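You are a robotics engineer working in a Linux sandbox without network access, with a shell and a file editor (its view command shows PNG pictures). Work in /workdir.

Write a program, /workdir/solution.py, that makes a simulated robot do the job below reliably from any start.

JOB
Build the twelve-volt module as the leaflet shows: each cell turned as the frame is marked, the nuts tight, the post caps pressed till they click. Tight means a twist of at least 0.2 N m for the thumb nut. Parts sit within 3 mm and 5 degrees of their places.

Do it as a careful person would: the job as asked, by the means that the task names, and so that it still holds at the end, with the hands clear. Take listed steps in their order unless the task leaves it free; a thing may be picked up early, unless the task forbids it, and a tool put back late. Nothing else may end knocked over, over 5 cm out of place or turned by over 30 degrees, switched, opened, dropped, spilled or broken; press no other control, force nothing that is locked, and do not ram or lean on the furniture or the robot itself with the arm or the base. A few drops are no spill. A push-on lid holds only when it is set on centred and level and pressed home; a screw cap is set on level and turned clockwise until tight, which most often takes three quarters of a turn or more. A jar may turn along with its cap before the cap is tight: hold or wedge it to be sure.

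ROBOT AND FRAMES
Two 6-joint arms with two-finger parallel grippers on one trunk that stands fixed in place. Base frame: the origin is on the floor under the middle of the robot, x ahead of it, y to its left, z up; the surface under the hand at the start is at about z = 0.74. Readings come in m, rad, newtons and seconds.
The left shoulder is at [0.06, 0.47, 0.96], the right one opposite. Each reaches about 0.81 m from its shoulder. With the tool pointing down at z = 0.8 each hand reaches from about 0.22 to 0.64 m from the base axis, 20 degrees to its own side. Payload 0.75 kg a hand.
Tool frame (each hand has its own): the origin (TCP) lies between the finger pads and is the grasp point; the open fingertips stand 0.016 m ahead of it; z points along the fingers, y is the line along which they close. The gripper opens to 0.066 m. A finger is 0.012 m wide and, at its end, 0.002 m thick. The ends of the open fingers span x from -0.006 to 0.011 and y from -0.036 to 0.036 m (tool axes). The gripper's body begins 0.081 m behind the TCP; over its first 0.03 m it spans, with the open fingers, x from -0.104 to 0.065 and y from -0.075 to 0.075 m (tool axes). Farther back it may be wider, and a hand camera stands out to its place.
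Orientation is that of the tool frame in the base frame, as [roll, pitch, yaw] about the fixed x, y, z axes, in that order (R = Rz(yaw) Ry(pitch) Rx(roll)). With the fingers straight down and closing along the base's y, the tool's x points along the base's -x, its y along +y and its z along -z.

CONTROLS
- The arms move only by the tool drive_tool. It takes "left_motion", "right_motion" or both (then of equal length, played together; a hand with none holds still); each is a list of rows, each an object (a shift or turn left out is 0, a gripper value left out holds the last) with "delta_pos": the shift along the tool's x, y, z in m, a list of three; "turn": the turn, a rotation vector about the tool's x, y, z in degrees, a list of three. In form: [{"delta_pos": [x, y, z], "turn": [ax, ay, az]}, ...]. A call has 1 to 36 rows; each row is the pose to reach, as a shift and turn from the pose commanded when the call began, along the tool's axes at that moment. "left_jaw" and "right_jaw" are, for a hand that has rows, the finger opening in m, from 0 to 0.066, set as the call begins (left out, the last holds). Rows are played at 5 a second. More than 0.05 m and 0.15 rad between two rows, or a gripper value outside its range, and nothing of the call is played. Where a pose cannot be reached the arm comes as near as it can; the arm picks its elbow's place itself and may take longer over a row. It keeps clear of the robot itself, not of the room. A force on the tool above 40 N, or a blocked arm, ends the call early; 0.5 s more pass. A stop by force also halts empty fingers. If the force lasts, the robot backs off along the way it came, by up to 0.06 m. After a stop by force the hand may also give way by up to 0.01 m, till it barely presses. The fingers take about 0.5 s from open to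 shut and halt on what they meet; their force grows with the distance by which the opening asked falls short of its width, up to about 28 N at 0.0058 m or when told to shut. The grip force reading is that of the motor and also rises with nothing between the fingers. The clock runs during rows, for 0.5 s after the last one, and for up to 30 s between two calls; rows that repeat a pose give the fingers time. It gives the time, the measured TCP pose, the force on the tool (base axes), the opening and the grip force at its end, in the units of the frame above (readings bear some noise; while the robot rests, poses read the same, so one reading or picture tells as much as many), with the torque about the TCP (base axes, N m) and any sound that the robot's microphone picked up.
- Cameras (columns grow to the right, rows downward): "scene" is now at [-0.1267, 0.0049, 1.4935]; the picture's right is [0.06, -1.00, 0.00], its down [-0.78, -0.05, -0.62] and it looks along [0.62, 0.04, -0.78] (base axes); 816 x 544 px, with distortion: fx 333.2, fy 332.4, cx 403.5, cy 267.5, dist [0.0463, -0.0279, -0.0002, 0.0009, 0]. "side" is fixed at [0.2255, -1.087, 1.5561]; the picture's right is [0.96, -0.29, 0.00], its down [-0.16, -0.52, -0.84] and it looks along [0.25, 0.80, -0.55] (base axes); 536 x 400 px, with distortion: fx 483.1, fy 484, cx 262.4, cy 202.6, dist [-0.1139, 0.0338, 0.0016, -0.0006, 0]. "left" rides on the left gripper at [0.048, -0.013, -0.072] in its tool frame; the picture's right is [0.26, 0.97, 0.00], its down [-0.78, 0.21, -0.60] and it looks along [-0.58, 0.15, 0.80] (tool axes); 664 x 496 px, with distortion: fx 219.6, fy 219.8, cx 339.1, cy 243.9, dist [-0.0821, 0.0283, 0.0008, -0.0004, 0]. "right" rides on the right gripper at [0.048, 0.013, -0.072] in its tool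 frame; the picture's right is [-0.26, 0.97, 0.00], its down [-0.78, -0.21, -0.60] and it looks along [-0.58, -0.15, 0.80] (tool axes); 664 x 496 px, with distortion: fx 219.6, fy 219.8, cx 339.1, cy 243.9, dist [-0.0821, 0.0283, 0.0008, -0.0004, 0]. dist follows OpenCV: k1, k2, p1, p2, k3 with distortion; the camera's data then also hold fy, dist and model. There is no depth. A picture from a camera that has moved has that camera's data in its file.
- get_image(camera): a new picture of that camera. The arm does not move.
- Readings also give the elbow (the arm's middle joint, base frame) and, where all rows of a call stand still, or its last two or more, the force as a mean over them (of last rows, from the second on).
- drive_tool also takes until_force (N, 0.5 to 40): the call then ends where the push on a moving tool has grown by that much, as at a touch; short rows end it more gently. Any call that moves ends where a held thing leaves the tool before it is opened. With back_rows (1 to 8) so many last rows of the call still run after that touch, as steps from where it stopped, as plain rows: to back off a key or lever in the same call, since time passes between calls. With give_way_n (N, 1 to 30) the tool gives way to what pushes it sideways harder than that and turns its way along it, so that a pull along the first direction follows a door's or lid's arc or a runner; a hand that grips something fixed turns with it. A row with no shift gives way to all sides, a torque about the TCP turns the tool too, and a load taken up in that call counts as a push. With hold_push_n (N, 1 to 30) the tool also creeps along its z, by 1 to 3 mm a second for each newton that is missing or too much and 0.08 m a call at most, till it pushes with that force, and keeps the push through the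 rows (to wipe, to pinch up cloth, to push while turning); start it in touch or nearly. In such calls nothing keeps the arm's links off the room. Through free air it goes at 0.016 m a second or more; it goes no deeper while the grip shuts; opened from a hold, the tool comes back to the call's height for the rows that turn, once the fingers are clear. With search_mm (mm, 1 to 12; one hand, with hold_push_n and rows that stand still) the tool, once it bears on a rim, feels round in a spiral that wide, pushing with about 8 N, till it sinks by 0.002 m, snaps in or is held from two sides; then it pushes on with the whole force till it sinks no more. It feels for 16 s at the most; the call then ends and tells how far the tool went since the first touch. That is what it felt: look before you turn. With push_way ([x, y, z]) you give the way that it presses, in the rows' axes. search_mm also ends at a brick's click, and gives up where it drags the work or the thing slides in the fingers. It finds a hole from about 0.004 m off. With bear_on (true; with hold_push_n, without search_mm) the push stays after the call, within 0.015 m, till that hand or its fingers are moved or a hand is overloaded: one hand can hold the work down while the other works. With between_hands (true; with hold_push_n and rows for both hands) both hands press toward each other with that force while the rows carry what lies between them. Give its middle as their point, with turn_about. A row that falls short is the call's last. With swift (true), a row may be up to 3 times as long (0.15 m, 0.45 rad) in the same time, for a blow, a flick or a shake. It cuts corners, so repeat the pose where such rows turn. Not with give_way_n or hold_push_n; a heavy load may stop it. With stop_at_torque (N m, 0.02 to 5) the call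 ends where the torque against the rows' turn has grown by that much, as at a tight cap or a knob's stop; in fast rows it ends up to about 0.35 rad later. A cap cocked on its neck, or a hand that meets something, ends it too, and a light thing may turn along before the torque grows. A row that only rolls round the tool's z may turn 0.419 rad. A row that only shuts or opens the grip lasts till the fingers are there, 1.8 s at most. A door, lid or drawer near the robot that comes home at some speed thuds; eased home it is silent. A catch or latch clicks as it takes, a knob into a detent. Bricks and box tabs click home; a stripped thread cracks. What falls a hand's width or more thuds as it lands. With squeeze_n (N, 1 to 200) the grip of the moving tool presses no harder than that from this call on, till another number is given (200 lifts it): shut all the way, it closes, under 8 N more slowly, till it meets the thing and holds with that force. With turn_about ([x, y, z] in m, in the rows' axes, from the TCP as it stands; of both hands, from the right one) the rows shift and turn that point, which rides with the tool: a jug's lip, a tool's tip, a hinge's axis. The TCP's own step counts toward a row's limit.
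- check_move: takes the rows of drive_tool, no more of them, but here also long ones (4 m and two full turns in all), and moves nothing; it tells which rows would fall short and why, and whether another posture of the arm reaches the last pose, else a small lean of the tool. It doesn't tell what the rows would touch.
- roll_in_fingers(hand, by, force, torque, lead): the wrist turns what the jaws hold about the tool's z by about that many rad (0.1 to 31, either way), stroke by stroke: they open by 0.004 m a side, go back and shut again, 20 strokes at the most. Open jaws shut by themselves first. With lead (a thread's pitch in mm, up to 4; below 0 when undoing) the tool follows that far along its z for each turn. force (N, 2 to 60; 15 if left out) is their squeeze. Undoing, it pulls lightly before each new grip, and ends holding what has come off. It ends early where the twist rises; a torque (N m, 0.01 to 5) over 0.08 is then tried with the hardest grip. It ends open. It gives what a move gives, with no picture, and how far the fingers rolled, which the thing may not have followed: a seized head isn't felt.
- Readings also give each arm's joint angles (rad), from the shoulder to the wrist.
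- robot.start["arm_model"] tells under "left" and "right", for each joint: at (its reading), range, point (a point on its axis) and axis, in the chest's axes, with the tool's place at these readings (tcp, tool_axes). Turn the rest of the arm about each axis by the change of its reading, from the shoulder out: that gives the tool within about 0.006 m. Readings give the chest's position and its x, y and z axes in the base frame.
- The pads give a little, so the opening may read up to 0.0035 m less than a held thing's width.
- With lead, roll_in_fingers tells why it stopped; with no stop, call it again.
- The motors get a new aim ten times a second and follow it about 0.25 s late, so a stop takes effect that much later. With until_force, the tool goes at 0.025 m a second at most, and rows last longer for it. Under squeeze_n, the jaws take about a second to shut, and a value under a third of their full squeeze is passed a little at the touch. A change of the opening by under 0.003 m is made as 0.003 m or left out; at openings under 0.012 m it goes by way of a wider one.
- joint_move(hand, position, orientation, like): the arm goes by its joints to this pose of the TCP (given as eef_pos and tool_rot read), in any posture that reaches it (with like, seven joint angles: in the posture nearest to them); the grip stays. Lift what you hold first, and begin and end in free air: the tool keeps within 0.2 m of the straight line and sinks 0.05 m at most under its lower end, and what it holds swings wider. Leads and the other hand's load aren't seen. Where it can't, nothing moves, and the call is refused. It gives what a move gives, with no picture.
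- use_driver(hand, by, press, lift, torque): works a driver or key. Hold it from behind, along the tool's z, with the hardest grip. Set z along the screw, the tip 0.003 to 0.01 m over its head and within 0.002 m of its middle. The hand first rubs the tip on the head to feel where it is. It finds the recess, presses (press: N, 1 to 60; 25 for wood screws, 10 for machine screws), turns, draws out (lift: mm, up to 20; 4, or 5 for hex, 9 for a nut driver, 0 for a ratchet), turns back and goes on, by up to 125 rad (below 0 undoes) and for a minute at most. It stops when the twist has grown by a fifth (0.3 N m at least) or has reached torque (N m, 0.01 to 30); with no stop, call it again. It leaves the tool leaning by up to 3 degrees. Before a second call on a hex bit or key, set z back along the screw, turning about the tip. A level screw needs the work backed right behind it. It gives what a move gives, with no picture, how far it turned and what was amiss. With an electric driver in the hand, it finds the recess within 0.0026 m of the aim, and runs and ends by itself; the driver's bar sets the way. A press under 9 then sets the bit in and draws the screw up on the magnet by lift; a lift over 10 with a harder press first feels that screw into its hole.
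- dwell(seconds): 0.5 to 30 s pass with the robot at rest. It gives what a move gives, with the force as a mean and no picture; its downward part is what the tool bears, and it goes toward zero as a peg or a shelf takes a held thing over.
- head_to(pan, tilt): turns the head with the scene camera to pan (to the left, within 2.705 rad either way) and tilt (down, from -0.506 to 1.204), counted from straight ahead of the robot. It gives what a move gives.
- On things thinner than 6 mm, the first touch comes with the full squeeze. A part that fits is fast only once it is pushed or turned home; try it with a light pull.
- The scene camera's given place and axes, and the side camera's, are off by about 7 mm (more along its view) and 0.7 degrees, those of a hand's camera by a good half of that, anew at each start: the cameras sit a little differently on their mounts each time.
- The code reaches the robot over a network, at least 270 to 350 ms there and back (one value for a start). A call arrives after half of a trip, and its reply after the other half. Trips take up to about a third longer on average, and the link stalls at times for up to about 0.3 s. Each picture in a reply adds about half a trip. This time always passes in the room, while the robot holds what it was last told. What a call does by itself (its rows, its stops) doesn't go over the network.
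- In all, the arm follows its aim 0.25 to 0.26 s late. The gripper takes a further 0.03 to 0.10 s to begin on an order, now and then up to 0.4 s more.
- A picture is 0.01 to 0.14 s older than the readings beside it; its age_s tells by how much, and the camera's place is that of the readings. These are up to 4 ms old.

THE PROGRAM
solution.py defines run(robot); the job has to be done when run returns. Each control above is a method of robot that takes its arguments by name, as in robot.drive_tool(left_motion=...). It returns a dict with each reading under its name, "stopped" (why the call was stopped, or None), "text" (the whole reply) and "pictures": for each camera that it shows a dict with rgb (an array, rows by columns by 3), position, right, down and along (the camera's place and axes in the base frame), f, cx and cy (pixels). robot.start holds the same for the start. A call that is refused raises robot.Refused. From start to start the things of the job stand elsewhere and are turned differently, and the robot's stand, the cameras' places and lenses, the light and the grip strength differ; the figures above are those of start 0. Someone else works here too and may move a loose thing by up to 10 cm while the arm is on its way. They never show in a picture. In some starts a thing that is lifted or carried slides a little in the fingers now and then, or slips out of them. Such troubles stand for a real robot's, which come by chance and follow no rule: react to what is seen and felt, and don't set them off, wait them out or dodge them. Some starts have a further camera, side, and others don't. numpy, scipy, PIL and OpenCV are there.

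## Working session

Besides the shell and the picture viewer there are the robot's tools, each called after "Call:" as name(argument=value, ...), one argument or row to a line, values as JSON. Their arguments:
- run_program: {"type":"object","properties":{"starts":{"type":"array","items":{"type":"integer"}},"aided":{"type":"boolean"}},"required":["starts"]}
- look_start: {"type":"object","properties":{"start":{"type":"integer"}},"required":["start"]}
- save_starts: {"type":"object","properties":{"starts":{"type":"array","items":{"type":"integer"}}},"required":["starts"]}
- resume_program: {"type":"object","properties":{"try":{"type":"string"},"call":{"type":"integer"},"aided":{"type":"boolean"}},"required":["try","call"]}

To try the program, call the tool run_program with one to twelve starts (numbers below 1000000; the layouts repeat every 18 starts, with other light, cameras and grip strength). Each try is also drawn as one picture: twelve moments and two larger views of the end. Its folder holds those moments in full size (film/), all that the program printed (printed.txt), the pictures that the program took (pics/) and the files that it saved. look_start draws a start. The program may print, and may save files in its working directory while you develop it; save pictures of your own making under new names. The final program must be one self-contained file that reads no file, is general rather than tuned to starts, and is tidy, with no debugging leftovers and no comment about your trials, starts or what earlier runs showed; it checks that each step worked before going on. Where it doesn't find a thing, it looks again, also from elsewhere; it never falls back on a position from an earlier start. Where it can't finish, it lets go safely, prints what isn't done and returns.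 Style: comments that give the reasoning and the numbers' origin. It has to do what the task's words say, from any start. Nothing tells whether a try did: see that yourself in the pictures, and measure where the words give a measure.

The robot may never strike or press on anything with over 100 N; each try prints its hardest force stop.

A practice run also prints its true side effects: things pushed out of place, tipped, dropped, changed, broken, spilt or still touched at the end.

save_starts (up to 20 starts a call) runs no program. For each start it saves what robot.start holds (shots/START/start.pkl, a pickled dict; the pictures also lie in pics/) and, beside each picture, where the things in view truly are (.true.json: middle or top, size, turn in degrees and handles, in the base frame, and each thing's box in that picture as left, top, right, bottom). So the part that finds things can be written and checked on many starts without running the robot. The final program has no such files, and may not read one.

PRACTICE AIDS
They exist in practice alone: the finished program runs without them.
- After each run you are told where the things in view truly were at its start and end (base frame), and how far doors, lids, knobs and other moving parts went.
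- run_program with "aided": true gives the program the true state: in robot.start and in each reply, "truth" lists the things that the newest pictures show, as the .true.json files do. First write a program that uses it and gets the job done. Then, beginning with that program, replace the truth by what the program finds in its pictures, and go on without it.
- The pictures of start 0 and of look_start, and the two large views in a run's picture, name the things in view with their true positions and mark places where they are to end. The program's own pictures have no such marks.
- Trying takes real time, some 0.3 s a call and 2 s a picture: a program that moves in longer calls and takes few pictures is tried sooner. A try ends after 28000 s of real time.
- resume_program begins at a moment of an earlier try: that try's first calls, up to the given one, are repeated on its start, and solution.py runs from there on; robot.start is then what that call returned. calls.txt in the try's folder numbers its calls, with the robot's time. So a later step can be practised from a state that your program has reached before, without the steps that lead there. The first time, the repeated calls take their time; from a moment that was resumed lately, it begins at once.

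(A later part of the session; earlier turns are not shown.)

```bash
cd /workdir; wc -l src/*; cat build.py; cat src/a_geometry.py src/b_shapes.py
```

```text
   91 src/a_geometry.py
  333 src/b_shapes.py
  208 src/c_view.py
  105 src/d_search.py
  262 src/e_arm.py
  241 src/f_bench.py
  313 src/g_handling.py
  350 src/h_job.py
 1903 total
"""build.py -> dev/lib.py ; build.py dev extra.py... -> dev solution ; build.py final -> final solution"""
import glob,sys,re
src=''.join(open(f).read() for f in sorted(glob.glob('/workdir/src/*.py')))
dev=open('/workdir/dev/devtools.py').read()
open('/workdir/dev/lib.py','w').write(dev+src)
if len(sys.argv)>1:
    if sys.argv[1]=='final':
        out=''.join(l for l in src.splitlines(True) if '.debug' not in l and '# DEV' not in l)
    else:
        out=dev+src+''.join(open(f).read() for f in sys.argv[2:])
    open('/workdir/solution.py','w').write(out.rstrip()+'\n')
import copy
import functools
import itertools

import cv2
import numpy as np
from scipy import ndimage
from scipy.spatial import ConvexHull
from scipy.spatial.transform import Rotation

MM = 1e-3
DEG = np.pi / 180
TABLE = 0.74                # height of the bench, as the task gives it


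class Setback(Exception):
    """A step did not go as it should; the caller may look again and retry."""


class Moved(Setback):
    """A thing was seen, but not where the plan had it."""


# ------------------------------------------------------------------ poses (4 x 4 matrices)

def pose(R=np.eye(3), p=(0, 0, 0)):
    T = np.eye(4)
    T[:3, :3], T[:3, 3] = R, p
    return T


def inv(T):
    return pose(T[:3, :3].T, -T[:3, :3].T @ T[:3, 3])


def apply(T, points):
    return np.asarray(points, float) @ T[:3, :3].T + T[:3, 3]


def rot(vector):
    return Rotation.from_rotvec(vector).as_matrix()


def rotvec(R):
    return Rotation.from_matrix(R).as_rotvec()


def rot_y(a):
    c, s = np.cos(a), np.sin(a)
    return np.array([[c, 0, s], [0, 1, 0], [-s, 0, c]])


def rot_z(a):
    c, s = np.cos(a), np.sin(a)
    return np.array([[c, -s, 0], [s, c, 0], [0, 0, 1]])


def upright(x, y, z, yaw=0.0):
    return pose(rot_z(yaw), (x, y, z))


def shifted(T, d):
    return pose(T[:3, :3], T[:3, 3] + d)


def yaw_of(T):
    return np.arctan2(T[1, 0] - T[0, 1], T[0, 0] + T[1, 1])


def tilt_of(T):
    return np.arccos(np.clip(T[2, 2], -1, 1))


def wrap(a, period=2 * np.pi):
    return (a + period / 2) % period - period / 2


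def nudged(T, d):
    """T shifted by d[:3] and turned by d[3:] about its own origin, both along the outer axes."""
    return pose(rot(d[3:]) @ T[:3, :3], T[:3, 3] + d[:3])


def difference(A, B):
    """The six numbers d for which nudged(B, d) is A."""
    return np.r_[A[:3, 3] - B[:3, 3], rotvec(A[:3, :3] @ B[:3, :3].T)]


def norm(v):
    return np.linalg.norm(v, axis=-1)


# ------------------------------------------------------------------ the parts' shapes and colours

# RGB of a level face and of an upright face under the bench's light. The fits use only the
# direction of the step between two of them, so brightness and colour cast may differ.
COLOURS = {
    'mat': ((92, 158, 126), (70, 124, 98)),
    'blue': ((60, 125, 200), (36, 80, 135)),
    'lid': ((178, 177, 177), (130, 130, 132)),
    'red': ((205, 72, 60), (100, 38, 36)),
    'black': ((66, 66, 68), (32, 34, 35)),
    'pad': ((180, 178, 178), (100, 96, 96)),
    'steel': ((135, 137, 138), (110, 112, 116)),
    'brass': ((135, 110, 55), (100, 68, 30)),
    'plate': ((154, 154, 157), (56, 62, 62)),
    'cream': ((232, 230, 226), (134, 132, 117)),
    'yellow': ((216, 188, 80), (180, 156, 66)),
    'label': ((205, 208, 212), (160, 166, 178)),
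    'copper': ((175, 112, 70), (100, 68, 36)),
    'sleeve': ((236, 152, 86), (125, 66, 28)),
    'knob': ((120, 121, 126), (68, 68, 70)),
    'bore': ((22, 22, 22), (22, 22, 22)),
    'tray': ((232, 230, 228), (180, 178, 176)),
    'finger': ((42, 44, 44), (42, 44, 44)),
}
MATERIAL = {name: k for k, name in enumerate(COLOURS)}


def opponent(rgb):
    """Brightness, red - green and blue - yellow."""
    mix = np.float32([[1 / 3, .8, -.4], [1 / 3, -.8, -.4], [1 / 3, 0, .8]])
    return np.asarray(rgb, np.float32) @ mix


PALETTE = opponent(list(COLOURS.values()))


def edge_points(corners, spacing):
    """Points along the edges and the faces' diagonals of the convex body with these corners."""
    pairs = {pair for face in ConvexHull(corners).simplices for pair in itertools.combinations(sorted(face), 2)}
    return np.concatenate([np.linspace(corners[a], corners[b], int(norm(corners[a] - corners[b]) / spacing) + 2)
                           for a, b in sorted(pairs)])


class Shape:
    """A part as tapered boxes and cones along its own z, with points on its visible edges.

    Sizes are given in mm. The origin is the middle of the face that the part stands on.
    """

    def __init__(self, spacing, key=None, period=2 * np.pi):
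        """key: a material and a point of it by which the part is spotted; period: of its yaw."""
        self.spacing, self.key, self.period = spacing * MM, key, period
        self.boxes, self.cones, self.flanks = [], [], []
        self.points, self.tangents = np.zeros((0, 3)), np.zeros((0, 3))
        self.low, self.high = np.full(3, np.inf), np.full(3, -np.inf)
        self.blocks = np.zeros((0, 2, 3))

    def line(self, a, b):
        n = int(max(1, round(norm(b - a) / self.spacing)))
        self.points = np.r_[self.points, a + np.outer((np.arange(n) + .5) / n, b - a)]
        self.tangents = np.r_[self.tangents, np.tile((b - a) / norm(b - a), (n, 1))]

    def circle(self, centre, r):
        n = int(max(10, 2 * np.pi * r / self.spacing))
        a = np.arange(n) * 2 * np.pi / n
        self.points = np.r_[self.points, centre + r * np.c_[np.cos(a), np.sin(a), 0 * a]]
        self.tangents = np.r_[self.tangents, np.c_[-np.sin(a), np.cos(a), 0 * a]]

    def grow(self, low, high):
        self.blocks = np.r_[self.blocks, [[low, high]]]
        self.low, self.high = np.minimum(self.low, low), np.maximum(self.high, high)

    def box(self, material, centre, half, z, taper=0.0, edges='t', holes=()):
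        """taper: how much the half sizes shrink to the top; edges: top, bottom, upright."""
        c, h, z, taper = (np.array(v, float) * MM for v in (centre, half, z, taper))
        slope = taper / (z[1] - z[0])
        normals = np.array([[1, 0, slope], [-1, 0, slope], [0, 1, slope], [0, -1, slope],
                            [0, 0, 1], [0, 0, -1]], float)
        offsets = np.r_[np.array([c[0], -c[0], c[1], -c[1]]) + np.repeat(h, 2) + slope * z[0],
                        z[1], -z[0]]
        holes = np.reshape(holes, (-1, 3)) * MM
        self.boxes.append((normals, offsets, MATERIAL[material], holes))
        signs = np.array([[1, 1], [-1, 1], [-1, -1], [1, -1]])
        foot = np.c_[c + signs * h, np.full(4, z[0])]
        top = np.c_[c + signs * (h - taper), np.full(4, z[1])]
        for k in range(4):
            for kind, a, b in (('t', top[k - 1], top[k]), ('b', foot[k - 1], foot[k]),
                               ('u', foot[k], top[k])):
                if kind in edges:
                    self.line(a, b)
        for x, y, r in holes:
            self.circle(np.array([x, y, z[1]]), r)
        self.grow(np.r_[c - h, z[0]], np.r_[c + h, z[1]])

    def hull(self, material, corners):
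        faces = ConvexHull(corners).equations
        self.boxes.append((faces[:, :3], -faces[:, 3], MATERIAL[material], ()))
        self.grow(corners.min(0), corners.max(0))

    def cone(self, material, centre, radii, z, edges='tu'):
        """edges: top, bottom, upright flanks, and the far half of the top alone."""
        c, r, z = (np.array(v, float) * MM for v in (centre, np.resize(radii, 2), z))
        self.cones.append((c, r, z, MATERIAL[material]))
        for kind, k in (('b', 0), ('t', 1)):
            if kind in edges:
                self.circle(np.r_[c, z[k]], r[k])
        if 'u' in edges:
            self.flanks.append((c, r[0], z, 'f' in edges))
        self.grow(np.r_[c - r.max(), z[0]], np.r_[c + r.max(), z[1]])

    def gap(self, points, enough):
        """The least distance from these points to the part (below 0 inside), up to enough."""
        points = points[((points > self.low - enough) & (points < self.high + enough)).all(1)]
        out = np.maximum(self.blocks[:, 0] - points[:, None], points[:, None] - self.blocks[:, 1])
        return (norm(np.maximum(out, 0)) + np.minimum(out.max(2), 0)).min(initial=enough)

    def outline(self, eye):
        """Edge points and their directions, with the cylinders' flanks as seen from eye."""
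        points, tangents = [self.points], [self.tangents]
        for c, r, z, far_rim in self.flanks:
            away = eye[:2] - c
            if far_rim:
                a = np.arctan2(away[1], away[0]) + np.linspace(90, 270, int(np.pi * r / self.spacing)) * DEG
                points.append(np.c_[c + r * np.c_[np.cos(a), np.sin(a)], np.full(len(a), z[1])])
                tangents.append(np.c_[-np.sin(a), np.cos(a), 0 * a])
            if norm(away) > 1.2 * r:
                n = int(max(2, (z[1] - z[0]) / self.spacing))
                heights = z[0] + (np.arange(n) + .5) / n * (z[1] - z[0])
                for side in (-1, 1):
                    a = np.arctan2(away[1], away[0]) + side * np.arccos(r / norm(away))
                    xy = c + r * np.array([np.cos(a), np.sin(a)])
                    points.append(np.c_[np.tile(xy, (n, 1)), heights])
                    tangents.append(np.tile([0., 0., 1.], (n, 1)))
        return np.concatenate(points), np.concatenate(tangents)

    def cast(self, eye, rays):
        """For each unit ray from eye: distance to the part, material, and z of the normal."""
        reach = np.full(len(rays), np.inf)
        material, level = np.zeros(len(rays), int), np.ones(len(rays))
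        middle = (self.low + self.high) / 2 - eye
        along = rays @ middle
        near = np.flatnonzero(middle @ middle - along * np.abs(along)
                              < norm(self.high - self.low) ** 2 / 4)
        d = rays[near].T + 1e-12

        def enter(t, hit, what, normal_z):
            hit = hit & (t > 0) & (t < reach[near])
            k = near[hit]
            reach[k], material[k], level[k] = t[hit], what, normal_z[hit]

        for normals, offsets, what, holes in self.boxes:
            rate = normals @ d
            t = (offsets - normals @ eye)[:, None] / rate
            t_in = np.where(rate < 0, t, -np.inf)
            face, first = t_in.argmax(0), t_in.max(0)
            hit = first < np.where(rate > 0, t, np.inf).min(0)
            for x, y, r in holes:
                hit &= np.hypot(eye[0] + first * d[0] - x, eye[1] + first * d[1] - y) > r
            enter(first, hit, what, (normals[:, 2] / norm(normals))[face])
        for c, r, z, what in self.cones:
            o, slope = eye[:2] - c, (r[1] - r[0]) / (z[1] - z[0])
            r_eye = r[0] + slope * (eye[2] - z[0])
            a = d[0] ** 2 + d[1] ** 2 - (slope * d[2]) ** 2
            b = o @ d[:2] - r_eye * slope * d[2]
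            disc = b * b - a * (o @ o - r_eye ** 2)
            t = (-b - np.sqrt(np.maximum(disc, 0))) / a
            height = eye[2] + t * d[2]
            enter(t, (disc > 0) & (height > z[0]) & (height < z[1]), what,
                  np.full(len(t), -slope / np.hypot(1, slope)))
            for k in (0, 1):
                t = (z[k] - eye[2]) / d[2]
                enter(t, np.hypot(o[0] + t * d[0], o[1] + t * d[1]) < r[k], what,
                      np.full(len(t), 2. * k - 1))
        return reach, material, level

    def crown(self):
        """The part with its upper edges alone. From the hand, a held cell's sides are seen so
        nearly edge on that their lower edges would be matched with whatever lies beyond."""
        crown, upper = copy.copy(self), self.points[:, 2] > min(70 * MM, self.high[2] - 30 * MM)
        crown.points, crown.tangents = self.points[upper], self.tangents[upper]
        return crown

    def cage(self):
        """Points 8 mm apart on the edges of the box round the part."""
        return edge_points(np.array(list(itertools.product(*zip(self.low, self.high)))), 8 * MM)

    @functools.lru_cache(maxsize=None)
    def patches(self, azimuth, elevation):
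        """(points, weight, material) well inside each colour seen from there; None: round it."""
        axes = rot_z(azimuth * DEG) @ rot_y((90 - elevation) * DEG)
        middle, half = (self.low + self.high) / 2, norm(self.high - self.low) / 2 + 8 * MM
        ticks = np.arange(-half, half, self.spacing / 2)
        grid = middle + ticks[:, None, None] * axes[:, 0] + ticks[:, None] * axes[:, 1]
        eye = middle + 2 * axes[:, 2]
        rays = ((grid - eye) / norm(grid - eye)[..., None]).reshape(-1, 3)
        reach, material, _ = self.cast(eye, rays)
        labels = np.where(np.isfinite(reach), material, -1).reshape(grid.shape[:2])
        gap, nearest = ndimage.distance_transform_edt(labels < 0, return_indices=True)
        points = eye + rays * reach.reshape(labels.shape)[tuple(nearest)].reshape(-1, 1)
        regions = {what: ndimage.binary_erosion(labels == what) for what in set(material)}
        regions[None] = np.abs(gap * self.spacing / 2 - 5 * MM) <= self.spacing / 3
        groups = []
        for what, region in regions.items():
            k = np.flatnonzero(region)
            if len(k) >= 6:
                some = k[np.random.default_rng(0).permutation(len(k))[:int(8 + len(k) ** .5)]]
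                groups.append((points[some], len(k) ** 0.3, what))
        return groups


# The sizes below are the parts' own, in mm, by triangulation from close views.
PITCH = 46 * MM             # from slot to slot, and between a link's holes
SLOT_X = 7.45 * MM          # the slots' middle lies this far behind the plate's
FLOOR = 8 * MM              # the plate's thickness
WALL_TOP = 45 * MM
STUD_X = 32 * MM            # from a cell's middle to either terminal
LID_TOP, PAD_TOP, STUD_TOP, POST_TOP = 80.6 * MM, 85.8 * MM, 99.5 * MM, 107 * MM


def frame_shape():
    """x runs along the slots, away from the marked strip; y to the left, towards slot 1."""
    s = Shape(spacing=6, key=('yellow', (-61.6, 0, 8)))
    s.box('plate', (0, 0), (72.5, 114.5), (0, 8))
    s.box('yellow', (-61.3, 0), (9.45, 90), (8, 8.1))
    for k, y in enumerate((69, 23, -23, -69)):
        s.box('black' if k % 2 else 'red', (-61.05, y), (1.85, 7.5), (8.1, 8.2))
        if k % 2 == 0:
            s.box('red', (-61.05, y), (7.5, 1.85), (8.1, 8.2))
        s.box('plate', (7.45, y), (50.6, 17.3), (8, 8.1))
    for side in (-1, 1):
        s.box('cream', (7.45 + 52.1 * side, 0), (1.5, 89.5), (8, 41), edges='')
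        s.box('cream', (7.45 + 53.75 * side, 0), (1.8, 91.9), (41, 43.45))
        s.box('cream', (7.45, 87.8 * side), (50.6, 1.5), (8, 41), edges='')
        s.box('cream', (7.45, 89.6 * side), (51.9, 2.3), (41, 43.45))
    for y in (-46, 0, 46):
        s.box('cream', (7.45, y), (50.6, 5.7), (8, 41), edges='')
        s.box('cream', (7.45, y), (50.6, 4.45), (41, 43.55))
    return s


def cell_shape(post=None):
    """x runs from the black terminal to the red one; post names the end that has a post."""
    s = Shape(spacing=4, key=('red', (20, 0, 81.8)))
    # A block of 100 x 34 x 80.5 with all edges chamfered.
    ring = np.array([(50, 14.4), (47.3, 17.1), (-47.3, 17.1), (-50, 14.4)])
    ring = np.r_[ring, -ring]
    s.hull('blue', MM * np.array([(*p, z) for p in ring for z in (2.7, 77.8)]
                                 + list(itertools.product((-47.3, 47.3), (-14.4, 14.4), (0, 80.5)))))
    for p, q in zip(ring, np.roll(ring, 1, 0)):
        s.line(MM * np.r_[p, 2.7], MM * np.r_[p, 77.8])
        for z in (2.7, 77.8):
            s.line(MM * np.r_[p, z], MM * np.r_[q, z])
    s.box('label', (0, 0), (38, 17.15), (28, 62), edges='')
    s.box('lid', (0, 0), (48, 15), (80.5, 80.7), edges='')
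    for colour, x in (('red', 32), ('black', -32)):
        s.box(colour, (x, 0), (15.5, 14.6), (80.7, 82))
        s.box('pad', (x, 0), (9, 9), (82, 85.8))
        if colour == post:
            s.cone('brass', (x, 0), 7, (85.8, 105), edges='u')
            s.cone('brass', (x, 0), (7, 5), (105, 106.9), edges='')
            s.cone(colour, (x, 0), 5, (106.9, 107), edges='t')
        else:
            s.cone('steel', (x, 0), 2.75, (85.8, 99.2), edges='uf')
    return s


def link_shape():
    """y runs from hole to hole."""
    s = Shape(spacing=2.5, key=('sleeve', (0, 0, 14)), period=np.pi)
    for side in (-1, 1):
        s.box('copper', (0, 20.5 * side), (9, 12.5), (0, 1.5), holes=[(0, 23 * side, 3.75)])
        s.box('sleeve', (0, 6.3 * side), (9.6, 1.7), (0, 11), edges='')
    s.box('sleeve', (0, 0), (9.6, 8), (11, 13.2))
    return s


def nut_shape():
    s = Shape(spacing=2, key=('knob', (-7, 0, 18)), period=0)
    s.cone('brass', (0, 0), 7, (0, 6.8), edges='')
    # The shading on its rounded rim changes with the light; only the outline is to be trusted.
    s.cone('knob', (0, 0), 12.15, (6.8, 17.2), edges='buf')
    s.cone('knob', (0, 0), (11, 9.5), (17.2, 18), edges='')
    s.cone('bore', (0, 0), 3.05, (18, 18.05), edges='t')
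    return s


def tray_shape():
    s = Shape(spacing=8, key=('tray', (0, 0, 4)), period=np.pi)
    s.box('tray', (0, 0), (63.5, 85.5), (0, 4), edges='')
    for side in (-1, 1):
        s.box('tray', (62 * side, 0), (1.5, 85.5), (4, 10))
        s.box('tray', (0, 84 * side), (63.5, 1.5), (4, 10))
    return s


def cap_shape(colour):
    s = Shape(spacing=2, key=(colour, (0, 0, 26)), period=0)
    s.cone(colour, (0, 0), 11, (0, 22.8), edges='bu')
    s.cone(colour, (0, 0), (11, 9.2), (22.8, 26), edges='tb')
    return s


# The finger on the tool's +y side with the jaws shut, as three convex pieces: the wedge, the
# round lobe under the camera and the root. Fitted to its outline in the hand cameras' pictures.
FINGER = [MM * np.array(corners, float) for corners in (
    [(8.35, 0, 16), (-1.45, 0, 16.8), (8.35, 2.1, 16), (-1.45, 2.1, 16.8), (21.35, 6.8, -50),
     (21.35, 31.1, -50), (-26.25, 6.9, -50), (-18.25, 31.1, -50), (-25.15, 7.4, -57.4),
     (-1.15, 7.4, -57.4)],
    [(16.75 + 10.3 * np.cos(a), y, -49 + 10.3 * np.sin(a))
     for a in np.arange(12) * 30 * DEG for y in (7.5, 26.6)],
    list(itertools.product((-19.25, 18.55), (7.8, 27.2), (-57.5, -85))))]


def finger_shape(side):
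    s, wedge = Shape(spacing=1.5), FINGER[0] * [1, side, 1]
    s.hull('finger', wedge)
    # Only the front half of the long edges, which the lobe never hides.
    for a, b, share in ((0, 1, 1), (2, 3, 1), (1, 6, .7), (2, 5, .55), (0, 4, .55)):
        s.line(wedge[a], wedge[a] + share * (wedge[b] - wedge[a]))
    return s


SHAPES = {
    'finger -': finger_shape(-1), 'finger +': finger_shape(1),
    'frame': frame_shape(), 'link': link_shape(), 'nut': nut_shape(), 'tray': tray_shape(),
    'cell': cell_shape(), 'red-post cell': cell_shape('red'),
    'black-post cell': cell_shape('black'),
    'red cap': cap_shape('red'), 'black cap': cap_shape('black'),
}
```

```bash
cd /workdir; cat src/e_arm.py
```

```text
# ------------------------------------------------------------------ the arms

# Lengths and ranges are those of the robot's arm model, less a margin for the joints' play.
# The joints: waist, shoulder, elbow, forearm roll, wrist pitch, tool roll. A wrist pitch near
# zero is left out, since the two rolls line up there.
SHOULDERS = {'left': (0.06, 0.47, 0.96), 'right': (0.06, -0.47, 0.96)}
UPPER_ARM, FOREARM, HAND = np.array([0.0595, 0, 0.3]), 0.3, 0.1998
LOWEST = np.array([-2.0, -1.2, 0.3, -2.0, 0.3, -2.95])
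HIGHEST = np.array([2.0, 1.2, 2.7, 2.0, 2.12, 2.95])
REACH = 0.598               # from shoulder to wrist; 0.606 is the straight arm
DOWN = np.diag([-1., 1, -1])


def hand_pose(p, yaw=0.0, lean=(0, 0, 0)):
    """Fingers down and closing along y, then turned by yaw, then leant by a rotation vector."""
    return pose(rot(lean) @ rot_z(yaw) @ DOWN, p)


def lean_of(T):
    axis = np.cross([0, 0, -1], T[:3, 2])
    return axis / np.sinc(np.arccos(np.clip(-T[2, 2], -1, 1)) / np.pi)


class Arm:
    """Kinematics and motion. Poses are true ones, as far as the joints' offsets are known."""

    def __init__(self, robot, name):
        self.robot, self.name, self.shoulder = robot, name, np.array(SHOULDERS[name])
        self.offsets = np.zeros(6)          # true joint angles less their readings
        self.held = self.grasp = self.partner = None
        self.clicked = False
        self.note(robot.start)
        self.lose_track()
        self.told_mount = inv(self.tool) @ told_pose(robot.start['pictures'][name])
        self.mount = self.told_mount

    def chain(self, q):
        """The tool's pose, and a point on and the direction of each joint's axis."""
        upper = rot_z(q[0]) @ rot_y(q[1])
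        fore = upper @ rot_y(q[2]) @ rot_z(q[3])
        R = fore @ rot_y(q[4]) @ rot_z(q[5])
        elbow = self.shoulder + upper @ UPPER_ARM
        wrist = elbow + FOREARM * fore[:, 2]
        return (pose(R, wrist + HAND * R[:, 2]),
                np.array([self.shoulder, self.shoulder, elbow, wrist, wrist, wrist]),
                np.array([[0, 0, 1], upper[:, 1], upper[:, 1], fore[:, 2], fore[:, 1], R[:, 2]]))

    def forward(self, q):
        return self.chain(q)[0]

    def wrist(self, T):
        return T[:3, 3] - HAND * T[:3, 2] - self.shoulder

    def inverse(self, T):
        """Joint angles for a pose, with the elbow up."""
        w, upper = self.wrist(T), norm(UPPER_ARM)
        crank = np.arctan2(UPPER_ARM[0], UPPER_ARM[2])
        bend = np.arccos(np.clip((w @ w - upper ** 2 - FOREARM ** 2) / (2 * upper * FOREARM), -1, 1))
        waist = np.arctan2(w[1], w[0])
        shoulder = (np.arctan2(norm(w[:2]), w[2]) - crank
                    - np.arctan2(FOREARM * np.sin(bend), upper + FOREARM * np.cos(bend)))
        M = (rot_z(waist) @ rot_y(shoulder + bend + crank)).T @ T[:3, :3]
        return np.array([waist, shoulder, bend + crank, np.arctan2(M[1, 2], M[0, 2]),
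                         np.arccos(np.clip(M[2, 2], -1, 1)), np.arctan2(M[2, 1], -M[2, 0])])

    def readings_for(self, T):
        q = self.inverse(T) - self.offsets
        return np.r_[q[:5], wrap(q[5])]

    def reaches(self, T, spare=0.0):
        if norm(self.wrist(T)) > REACH - spare:
            return False
        q = self.readings_for(T)
        return ((q > LOWEST + spare) & (q < HIGHEST - spare)).all()

    def leant_into_reach(self, T):
        """T, leant about the TCP just enough to bring the wrist within reach."""
        if norm(self.wrist(T)) <= REACH:
            return T
        out = T[:3, 3] - self.shoulder
        allowed = np.arccos(min(1, (out @ out + HAND ** 2 - REACH ** 2) / (2 * HAND * norm(out))))
        axis = np.cross(T[:3, 2], out)
        excess = np.arccos(T[:3, 2] @ out / norm(out)) - allowed
        return nudged(T, np.r_[0, 0, 0, axis / norm(axis) * excess])

    def sway(self, point):
        """How a pose at this point, riding on the tool, changes with each joint (6 x 6)."""
        _, points, axes = self.chain(self.angles + self.offsets)
        return np.c_[np.cross(axes, point - points), axes].T

    @property
    def tool(self):
        return self.forward(self.angles + self.offsets)

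    @property
    def laden(self):
        """Only the cells weigh enough to matter."""
        return self.held is not None and 'cell' in self.held.kind

    def load(self):
        """What the hand holds, as a list of (shape, pose)."""
        return [(self.held.shape, self.tool @ self.held.local)] if self.held else []

    def note(self, reply):
        R = Rotation.from_euler('xyz', reply[self.name + '_tool_rot']).as_matrix()
        self.angles = self.inverse(pose(R, reply[self.name + '_eef_pos']))
        self.width = reply[self.name + '_width']
        self.clicked |= any(sound in str(reply.get('heard')) for sound in ('snap', 'click'))
        return reply

    def lose_track(self):
        """The robot has set the command itself: about where the hand is, less its sag."""
        self.aim, self.adrift = self.angles - 0.75 * self.play(self.angles).mean(0), True

    def regain_track(self):
        """In free air: makes the command known again, since all rows count from it."""
        if self.adrift:
            self.jump(self.forward(self.aim + self.offsets))

    def play(self, q):
        """Reading less command of each joint after it has risen (row 0) and fallen (row 1).

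        Sag and friction grow with a joint's load: with the hand's lever on it, and with a cell's
        weight. The factors (mrad, and mrad per metre) are fitted to the joints' readings.
        """
        T, points, _ = self.chain(q)
        out = np.array([np.cos(q[0]), np.sin(q[0]), 0])
        shoulder, elbow = (T[:3, 3] - HAND / 2 * T[:3, 2] - points[1:3]) @ out
        rising = [-2.4, (26 + 20 * self.laden) * shoulder - 8, (9 * self.laden - 7) * elbow, -2.6, -3.3, -3.2]
        falling = [2.4, (74 + 37 * self.laden) * shoulder + 8, (12 * self.laden + 51) * elbow, 2.6, 4.7, 3.2]
        return 1e-3 * np.array([rising, falling])

    def unwound_yaw(self, T):
        """The tool's yaw, counted so that a turn between two of them stays in the roll's range."""
        q = self.readings_for(T)
        return q[0] - q[5] + wrap(yaw_of(rot(-lean_of(T)) @ T[:3, :3] @ DOWN) - q[0] + q[5])

    def line(self, A, B, pace, ease=False):
        """Poses on the straight way from A to B, pace apart; with ease, closer at the end."""
        a, b = (np.r_[T[:3, 3], self.unwound_yaw(T), lean_of(T)] for T in (A, B))
        n = int(max(norm((b - a)[:3]) / pace, norm((b - a)[3:]) / 0.135)) + 1
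        steps = np.arange(1., n + 1)
        if ease:
            steps = np.r_[steps[:-1], n - 0.25, n]
        return [self.leant_into_reach(hand_pose(c[:3], c[3], c[4:]))
                for c in a + np.outer(steps / n, b - a)]

    def drive(self, aims, jaw=None, **options):
        """Commands these joint angles in turn, in as many rows and calls as the limits ask."""
        steps = [self.aim]
        for aim in aims:
            d = difference(self.forward(aim), self.forward(steps[-1]))
            # A nearly straight arm has to go slowly: its joints' drag would read as a force
            # along it, great enough to stop the call.
            stride = (min(aim[2], steps[-1][2]) - 0.2) * np.array([0.02, 0.04] if self.laden else [0.07, 0.07])
            n = int(max(norm(d[:3]) / 0.048, norm(d[3:]) / 0.147, *np.abs(aim - steps[-1])[1:3] / stride)) + 1
            steps += list(np.linspace(steps[-1], aim, n + 1)[1:])
        for first in range(1, len(steps), 36):
            reply = self.send(steps[first:first + 36], jaw, **options)
            if reply['stopped']:
                break
        return reply

    def send(self, aims, jaw=None, **options):
        """One call, with a row for each of these sets of joint angles."""
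        back = inv(self.forward(self.aim))
        rows = [{'delta_pos': M[:3, 3].round(7).tolist(), 'turn': (rotvec(M[:3, :3]) / DEG).round(5).tolist()}
                for M in (back @ self.forward(aim) for aim in aims)]
        if jaw is not None:
            options[self.name + '_jaw'] = float(np.clip(jaw, 0, 0.066))
        reply = self.note(self.robot.drive_tool(**{self.name + '_motion': rows}, **options))
        self.aim = aims[-1]
        if reply['stopped'] or 'hold_push_n' in options:
            self.lose_track()
        if reply['stopped']:
            self.partner.note(reply)
            self.partner.lose_track()
        return reply

    def roll(self, angle, step=0.41, jaw=None, **options):
        """Turns the last joint alone to this angle, after two rows' time for the jaws."""
        angles = np.linspace(self.aim[5], angle, int(abs(angle - self.aim[5]) / step) + 2)
        angles = angles[1:] if jaw is None else np.r_[angles[0], angles]
        return self.send([np.r_[self.aim[:5], a] for a in angles], jaw, **options)

    def follow(self, goals, pace=0.04, **options):
        """Goes through the goals, with each joint's command ahead of it by its play."""
        aims, aim, anchor, way, start = [], self.aim, self.angles, np.zeros(6), self.tool
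        pace = min(pace, 0.02) if self.laden else pace
        for goal in goals:
            for k, T in enumerate(self.line(start, goal, pace, ease=goal is goals[-1])):
                q = self.readings_for(T)
                moved = np.abs(q - anchor) > 1e-3
                way = np.where(moved, np.sign(q - anchor), way)
                aim = np.where(way == 0, aim, q - np.where(way > 0, *self.play(q)))
                # Take up the slack first, or the joints would not set off together.
                slack = np.where(way == 0, aim, aim - (q - anchor))
                if k == 0 and np.abs(slack - (aims[-1] if aims else self.aim)).max() > 0.01:
                    aims.append(slack)
                aims.append(aim)
                anchor = np.where(moved, q, anchor)
            start = goal
        reply = self.drive(aims, **options)
        LOG.append(dict(what='follow', arm=self.name, q=self.angles, aim=self.aim, want=q, way=way, adrift=self.adrift, held=self.held and self.held.kind, call=CALLS[0]))  # DEV
        return reply

    def move(self, *goals, within=None, **options):
        """A free move, repeated while the TCP ends farther than within from the last goal.

        Each call ends about 0.7 mm off along each axis, at random.
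        """
        for _ in range(5):
            stopped = self.follow(goals, **options)['stopped']
            if stopped:
                raise Setback(f'the {self.name} arm stopped: {stopped}')
            miss = difference(self.leant_into_reach(goals[-1]), self.tool)
            if within is None or max(norm(miss[:3]), 0.06 * norm(miss[3:])) < within:
                return
            goals = goals[-1:]

    def jump(self, T):
        """A move by joints, in free air."""
        aim = self.readings_for(T)
        goal = self.forward(aim)
        self.note(self.robot.joint_move(
            hand=self.name, position=goal[:3, 3].tolist(),
            orientation=Rotation.from_matrix(goal[:3, :3]).as_euler('xyz').tolist()))
        self.aim, self.adrift = aim, False

    def relax(self):
        """Commands the pose where the hand is, so that it no longer presses or pulls."""
        self.drive([self.angles - self.play(self.angles).mean(0)])

    def jaws(self, width, **options):
        return self.drive([self.aim] * 2, jaw=width, **options)

    def look(self):
        picture = self.robot.get_image(camera=self.name)['pictures'][self.name]
        self.angles = self.inverse(told_pose(picture) @ inv(self.told_mount))
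        view = View(picture, self.tool @ self.mount)
        view.hide_fingers(self.tool, self.width)
        LOG.append(dict(what='look', arm=self.name, camera=view.camera, tool=self.tool, width=self.width, q=self.angles, call=CALLS[0]))  # DEV
        return view

    def calibrate_camera(self):
        """Finds how the camera sits on the hand from the fingertips' edges at three openings."""
        # The task gives the camera's errors: some 4 mm and 0.4 degrees.
        fit = Fit(np.eye(4), np.diag(np.repeat([4 * MM, 0.4 * DEG], 3) ** 2))
        for width, spans in ((0.066, (24, 12, 5, 2)), (0.045, (5, 2)), (0.024, (5, 2))):
            if abs(self.width - width) > MM:
                self.jaws(width)
            view = self.look()
            view.camera, view.hidden[:] = self.told_mount, 0
            fingers = [(SHAPES['finger -'], upright(0, -self.width / 2, 0)),
                       (SHAPES['finger +'], upright(0, self.width / 2, 0))]
            fit = refine(view, fit.T, fingers, fit.covariance, spans=spans)
            say('fingers', self.name, fit.support, fit.T[:3, 3] / MM)  # DEV
            if fit.support < 0.5:
                raise Setback('the fingertips do not show clearly')
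        self.mount = inv(fit.T) @ self.told_mount
```

```bash
cd /workdir; cat src/f_bench.py
```

```text
# ------------------------------------------------------------------ what stands where

CELLS = ('cell', 'red-post cell', 'black-post cell')
KIT = {'red-post cell': 1, 'black-post cell': 1, 'cell': 2, 'link': 3, 'nut': 6,
       'red cap': 1, 'black cap': 1}
TRAY_FLOOR = 4 * MM


class Thing:
    def __init__(self, kind, T, floor='mat'):
        self.kind, self.T, self.floor = kind, T, floor
        self.local = None       # its pose in the hand that holds it, or on the frame

    @property
    def shape(self):
        return SHAPES[self.kind]

    @property
    def place(self):
        return self.T[:3, 3]

    @property
    def level(self):
        """Its pose without the tilt that a single picture leaves uncertain."""
        return upright(*self.place, yaw_of(self.T))

    def gap(self, points, enough):
        return self.shape.gap(apply(inv(self.T), points), enough)


def rate(view, kind, T, floor, parts=None):
    """A score up to 1.2 for a part of this kind near T in the head's picture, and that part."""
    shape = SHAPES[kind]
    parts = parts or [(shape, np.eye(4))]
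    if kind == 'cell':
        # Its colours leave a cell's pose more uncertain than the edges can pull in.
        T = jostle(view, T, parts, 16 * MM, 16 * DEG)
    fit = refine(view, T, parts, [4 * MM, 4 * MM, 0.1 * MM, 1e-3, 1e-3, 0.1], floor=floor, spans=(3, 2))
    colour = resemblance(view, shape, fit.T[:3, :3], fit.T[None, :3, 3], floor)[0]
    return colour * (fit.support + 0.2), Thing(kind, fit.T, floor)


def brass_at(view, T, x):
    """The share of brass where a post would stand at this end of the cell."""
    axis = apply(T, [(x, 0, z) for z in np.linspace(PAD_TOP + 2 * MM, POST_TOP - 4 * MM, 6)])
    towards = view.eye - axis
    towards -= np.outer(towards @ T[:3, 2], T[:3, 2])
    towards /= norm(towards)[:, None]
    across = np.cross(T[:3, 2], towards)
    uv = view.project(np.concatenate([axis + 7 * MM * (np.cos(a) * towards + np.sin(a) * across)
                                      for a in (-0.5, 0, 0.5)]))
    u, v = np.int32(np.round(uv[view.shows(uv)])).T
    return AGREEMENT[MATERIAL['brass'], colour_codes(view)[v, u]].sum() / max(len(u), 6)


class Bench:
    """The things on the bench and the two arms, and the looking that keeps both up to date."""

    def __init__(self, robot):
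        self.robot = robot
        self.left, self.right = self.arms = Arm(robot, 'left'), Arm(robot, 'right')
        self.left.partner, self.right.partner = self.right, self.left
        self.frame = self.tray = self.area = self.landmark = None
        self.loose, self.fitted = [], []
        self.scene_shift = np.zeros(3)
        # Covariance of both arms' joint offsets and of the frame's x, y and yaw. The offsets
        # are those that put the fingers some millimetres and 2 to 6 degrees off, as is told.
        self.belief = np.diag(np.r_[np.tile([.02, .008, .008, .04, .025, .04], 2), 0, 0, 0] ** 2)

    def things(self, *but):
        return [thing for thing in [self.frame, self.tray] + self.fitted + self.loose
                if thing and thing not in but]

    def bodies(self, *but):
        return [(thing.shape, thing.T) for thing in self.things(*but)]

    def set_frame(self, T):
        self.frame.T = T
        for thing in self.fitted:
            thing.T = T @ thing.local

    def module(self):
        return [(SHAPES['frame'], np.eye(4))] + [(thing.shape, thing.local) for thing in self.fitted]

    # ---- from the head

    def survey(self):
        """Finds the frame, the tray and all loose parts in a picture from the head."""
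        picture = self.robot.get_image(camera='scene')['pictures']['scene']
        view = View(picture, shifted(told_pose(picture), self.scene_shift))
        LOG.append(dict(what='scene', camera=view.camera, call=CALLS[0]))  # DEV
        self.area = mat_area(view)
        used = [thing.kind for thing in self.fitted + [arm.held for arm in self.arms if arm.held]]
        due = {kind: count - used.count(kind) for kind, count in KIT.items()}
        found = []

        def gather(kind, count, near=np.array([0.5, 0, TABLE]), radius=0.7, floor='mat'):
            spotted = spot(view, SHAPES[kind], near, radius, count=2 * count + 2, floor=floor,
                           area=self.area) if count else []
            first = len(found)
            parts = self.module() if kind == 'frame' else None
            for score, thing in sorted((rate(view, kind, T, floor, parts) for _, T in spotted), key=lambda pair: -pair[0]):
                core = apply(thing.T, 0.7 * thing.shape.cage + 0.15 * (thing.shape.low + thing.shape.high))
                free = kind == 'frame' or all(other.gap(core, MM) > 0 for other in found + self.fitted)
                say('   seen', thing.kind, score, thing.place * 1e3, free)  # DEV
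                if score > 0.25 and free and len(found) < first + count:
                    found.append(thing)
            return found[first:]

        for frame in gather('frame', 1):
            self.frame = self.frame or frame
            self.set_frame(frame.T)
        self.tray = next(iter(gather('tray', 1)), None)
        cells = gather('cell', sum(due[kind] for kind in CELLS))
        for kind, x in (('red-post cell', STUD_X), ('black-post cell', -STUD_X)):
            say('   brass', kind, np.array([brass_at(view, cell.T, x) for cell in cells]))  # DEV
            if due[kind] and cells:
                cells.sort(key=lambda cell: brass_at(view, cell.T, x))
                cells.pop().kind = kind
        for kind in ('link', 'red cap', 'black cap'):
            gather(kind, due[kind])
        if self.tray:
            due['nut'] -= len(gather('nut', due['nut'], self.tray.place + [0, 0, TRAY_FLOOR], 0.09, 'tray'))
        gather('nut', due['nut'])
        self.loose = [thing for thing in found if thing.kind in KIT]

    # ---- from the hands

    def joints_of(self, arm):
        first = 6 * self.arms.index(arm)
        return slice(first, first + 6)

    def doubt(self, arm, T, across, turn):
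        """Covariance of where a thing that stands at about T appears to this hand's camera."""
        J, joints = arm.sway(T[:3, 3]), self.joints_of(arm)
        own = np.array([across, across, 1.5 * MM, 0.5 * DEG, 0.5 * DEG, turn])
        return J @ self.belief[joints, joints] @ J.T + np.diag(own ** 2)

    def learn_offsets(self, arm, fit):
        """Kalman step: the frame stands level on the bench, and still unless it was moved."""
        H = np.zeros((6, 15))
        H[:, self.joints_of(arm)] = -arm.sway(fit.T[:3, 3])
        H[[0, 1, 5], [12, 13, 14]] = 1
        # What constant offsets leave unexplained: the joints give a little under load.
        noise = fit.covariance + np.diag(np.repeat([1.2 * MM, 0.3 * DEG], 3) ** 2)
        for _ in range(2):
            if self.landmark is None:
                self.landmark = upright(*fit.T[:2, 3], TABLE, yaw_of(fit.T))
                self.belief[12:], self.belief[:, 12:] = 0, 0
                self.belief[12:, 12:] = np.diag([0.1, 0.1, 0.5]) ** 2
            miss = difference(fit.T, self.landmark)
            weight = np.linalg.inv(H @ self.belief @ H.T + noise)
            say('   learn', arm.name, miss * [1e3, 1e3, 1e3, 57, 57, 57], miss @ weight @ miss)  # DEV
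            if miss @ weight @ miss < 30:
                break
            self.landmark = None
        else:
            return fit.T
        gain = self.belief @ H.T @ weight
        step, before = gain @ miss, arm.tool
        self.belief -= gain @ H @ self.belief
        for each in self.arms:
            each.offsets = each.offsets + step[self.joints_of(each)]
        self.landmark = nudged(self.landmark, np.r_[step[12:14], 0, 0, 0, step[14]])
        return arm.tool @ inv(before) @ fit.T

    def search(self, arm, view, thing, parts, others):
        """The best fit of the thing: where it was last, then ever farther from there."""
        def merit(fit):
            colour = resemblance(view, thing.shape, fit.T[:3, :3], fit.T[None, :3, 3], thing.floor)[0]
            return fit.support * max(colour, 0.01) ** 0.5 * (fit.count >= 20)

        level = upright(*thing.place[:2], TABLE + TRAY_FLOOR * (thing.floor == 'tray'), yaw_of(thing.T))
        best = refine(view, thing.T, parts, self.doubt(arm, level, 5 * MM, 3 * DEG), others,
                      thing.floor, spans=(8, 4, 2), prior=level)
        say('   direct', thing.kind, best.support, best.count, difference(best.T, thing.T) * [1e3, 1e3, 1e3, 57, 57, 57])  # DEV
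        # Seen from close by, the parts' play on the frame costs it some of its edges.
        enough = 0.58 if len(parts) > 1 else 0.7
        # Whoever else works here may have moved it by 10 cm.
        for radius, swing in ((0.03, 15 * DEG), (0.14, np.pi)):
            if best.support > enough:
                break
            for colour, T in spot(view, thing.shape, level[:3, 3], radius, yaw_of(level), swing, 4, thing.floor):
                taken = any(norm(other.place - T[:3, 3]) < 0.02 for other in self.loose if other is not thing)
                if colour > 0.1 and not taken:
                    fit = refine(view, T, parts, self.doubt(arm, T, 6 * MM, 5 * DEG), others,
                                 thing.floor, spans=(12, 7, 4, 2))
                    say('   spot', radius, colour, fit.support, fit.count, difference(fit.T, thing.T) * [1e3, 1e3, 1e3, 57, 57, 57])  # DEV
                    best = fit if merit(fit) > 1.1 * merit(best) else best
        LOG.append(dict(what='fit', kind=thing.kind, T=best.T, prior=thing.T, support=best.support, count=best.count, call=CALLS[0], parts=names(parts), others=names(others), floor=thing.floor))  # DEV
        if best.support < enough - 0.17 or best.count < 20:
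            raise Setback(f'the {thing.kind} is not to be seen')
        return best

    def find(self, arm, view, thing):
        """Updates a loose thing's pose from a hand's picture; returns how far it changed."""
        before = thing.place
        thing.T = self.search(arm, view, thing, [(thing.shape, np.eye(4))], self.bodies(thing)).T
        return norm(thing.place - before)

    def find_frame(self, arm, view):
        """Updates the frame's pose from a hand's picture; returns how far it changed."""
        others = self.bodies(self.frame, *self.fitted) + arm.load()
        before = self.frame.place
        fit = self.search(arm, view, self.frame, self.module(), others)
        self.set_frame(self.learn_offsets(arm, fit) if fit.support > 0.7 and not arm.held else fit.T)
        view.camera = arm.tool @ arm.mount
        return norm(self.frame.place - before)

    def focus(self, arm, view, seat):
        """Fits the module to the cells under this seat alone: each has a millimetre's play."""
        cells = [thing for thing in self.fitted
                 if thing.kind in CELLS and abs(thing.local[1, 3] - seat[1, 3]) < 0.6 * PITCH]
        fit = refine(view, self.frame.T, [(cell.shape, cell.local) for cell in cells],
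                     np.repeat([1.0 * MM, 0.2 * DEG], 3), self.bodies(*cells) + arm.load(), spans=(3, 2)) if cells else None
        if fit and fit.support > 0.6:
            say('   focus', fit.support, fit.count, (apply(fit.T, seat[:3, 3]) - apply(self.frame.T, seat[:3, 3])) * 1e3)  # DEV
            self.set_frame(fit.T)

    def find_held(self, arm, view):
        """Updates how the held thing sits in the hand; returns whether the picture shows it."""
        thing, tool = arm.held, arm.tool
        # The pads fix its y, roll and yaw; along them it can slide, and pitch about them.
        sway = np.kron(np.eye(2), tool[:3, :3])
        sway[:3, 3:] = np.cross(tool[:3, :3].T, tool[:3, :3] @ (thing.local[:3, 3] - PAD)).T
        doubt = sway @ np.diag(np.r_[2.5 * MM, 0.5 * MM, 2.5 * MM, 0.7 * DEG, 4 * DEG, 0.7 * DEG] ** 2) @ sway.T
        best = Fit(None)
        for slide, pitch in itertools.product((0, 7 * MM), np.array([0, 12, -12, 26, -26]) * DEG):
            start = tool @ pose(rot_y(pitch), PAD + [0, 0, slide]) @ pose(p=-PAD) @ thing.local
            fit = refine(view, start, [(thing.shape.crown, np.eye(4))], doubt, self.bodies(), spans=(12, 6, 3, 2),
                         prior=start if slide or pitch else tool @ arm.gripped)
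            best = fit if fit.support > best.support + 0.05 else best
            if best.support > 0.7:
                break
        say('   held', thing.kind, best.support, best.count, best.support and difference(inv(tool) @ best.T, thing.local) * [1e3, 1e3, 1e3, 57, 57, 57])  # DEV
        LOG.append(dict(what='fit', kind=thing.kind, held=True, T=best.T, prior=tool @ thing.local, support=best.support, count=best.count, call=CALLS[0], parts=[(thing.kind, np.eye(4))], others=names(self.bodies()), floor='mat'))  # DEV
        if best.support > 0.55:
            thing.local = inv(tool) @ best.T
        return best.support > 0.55
```

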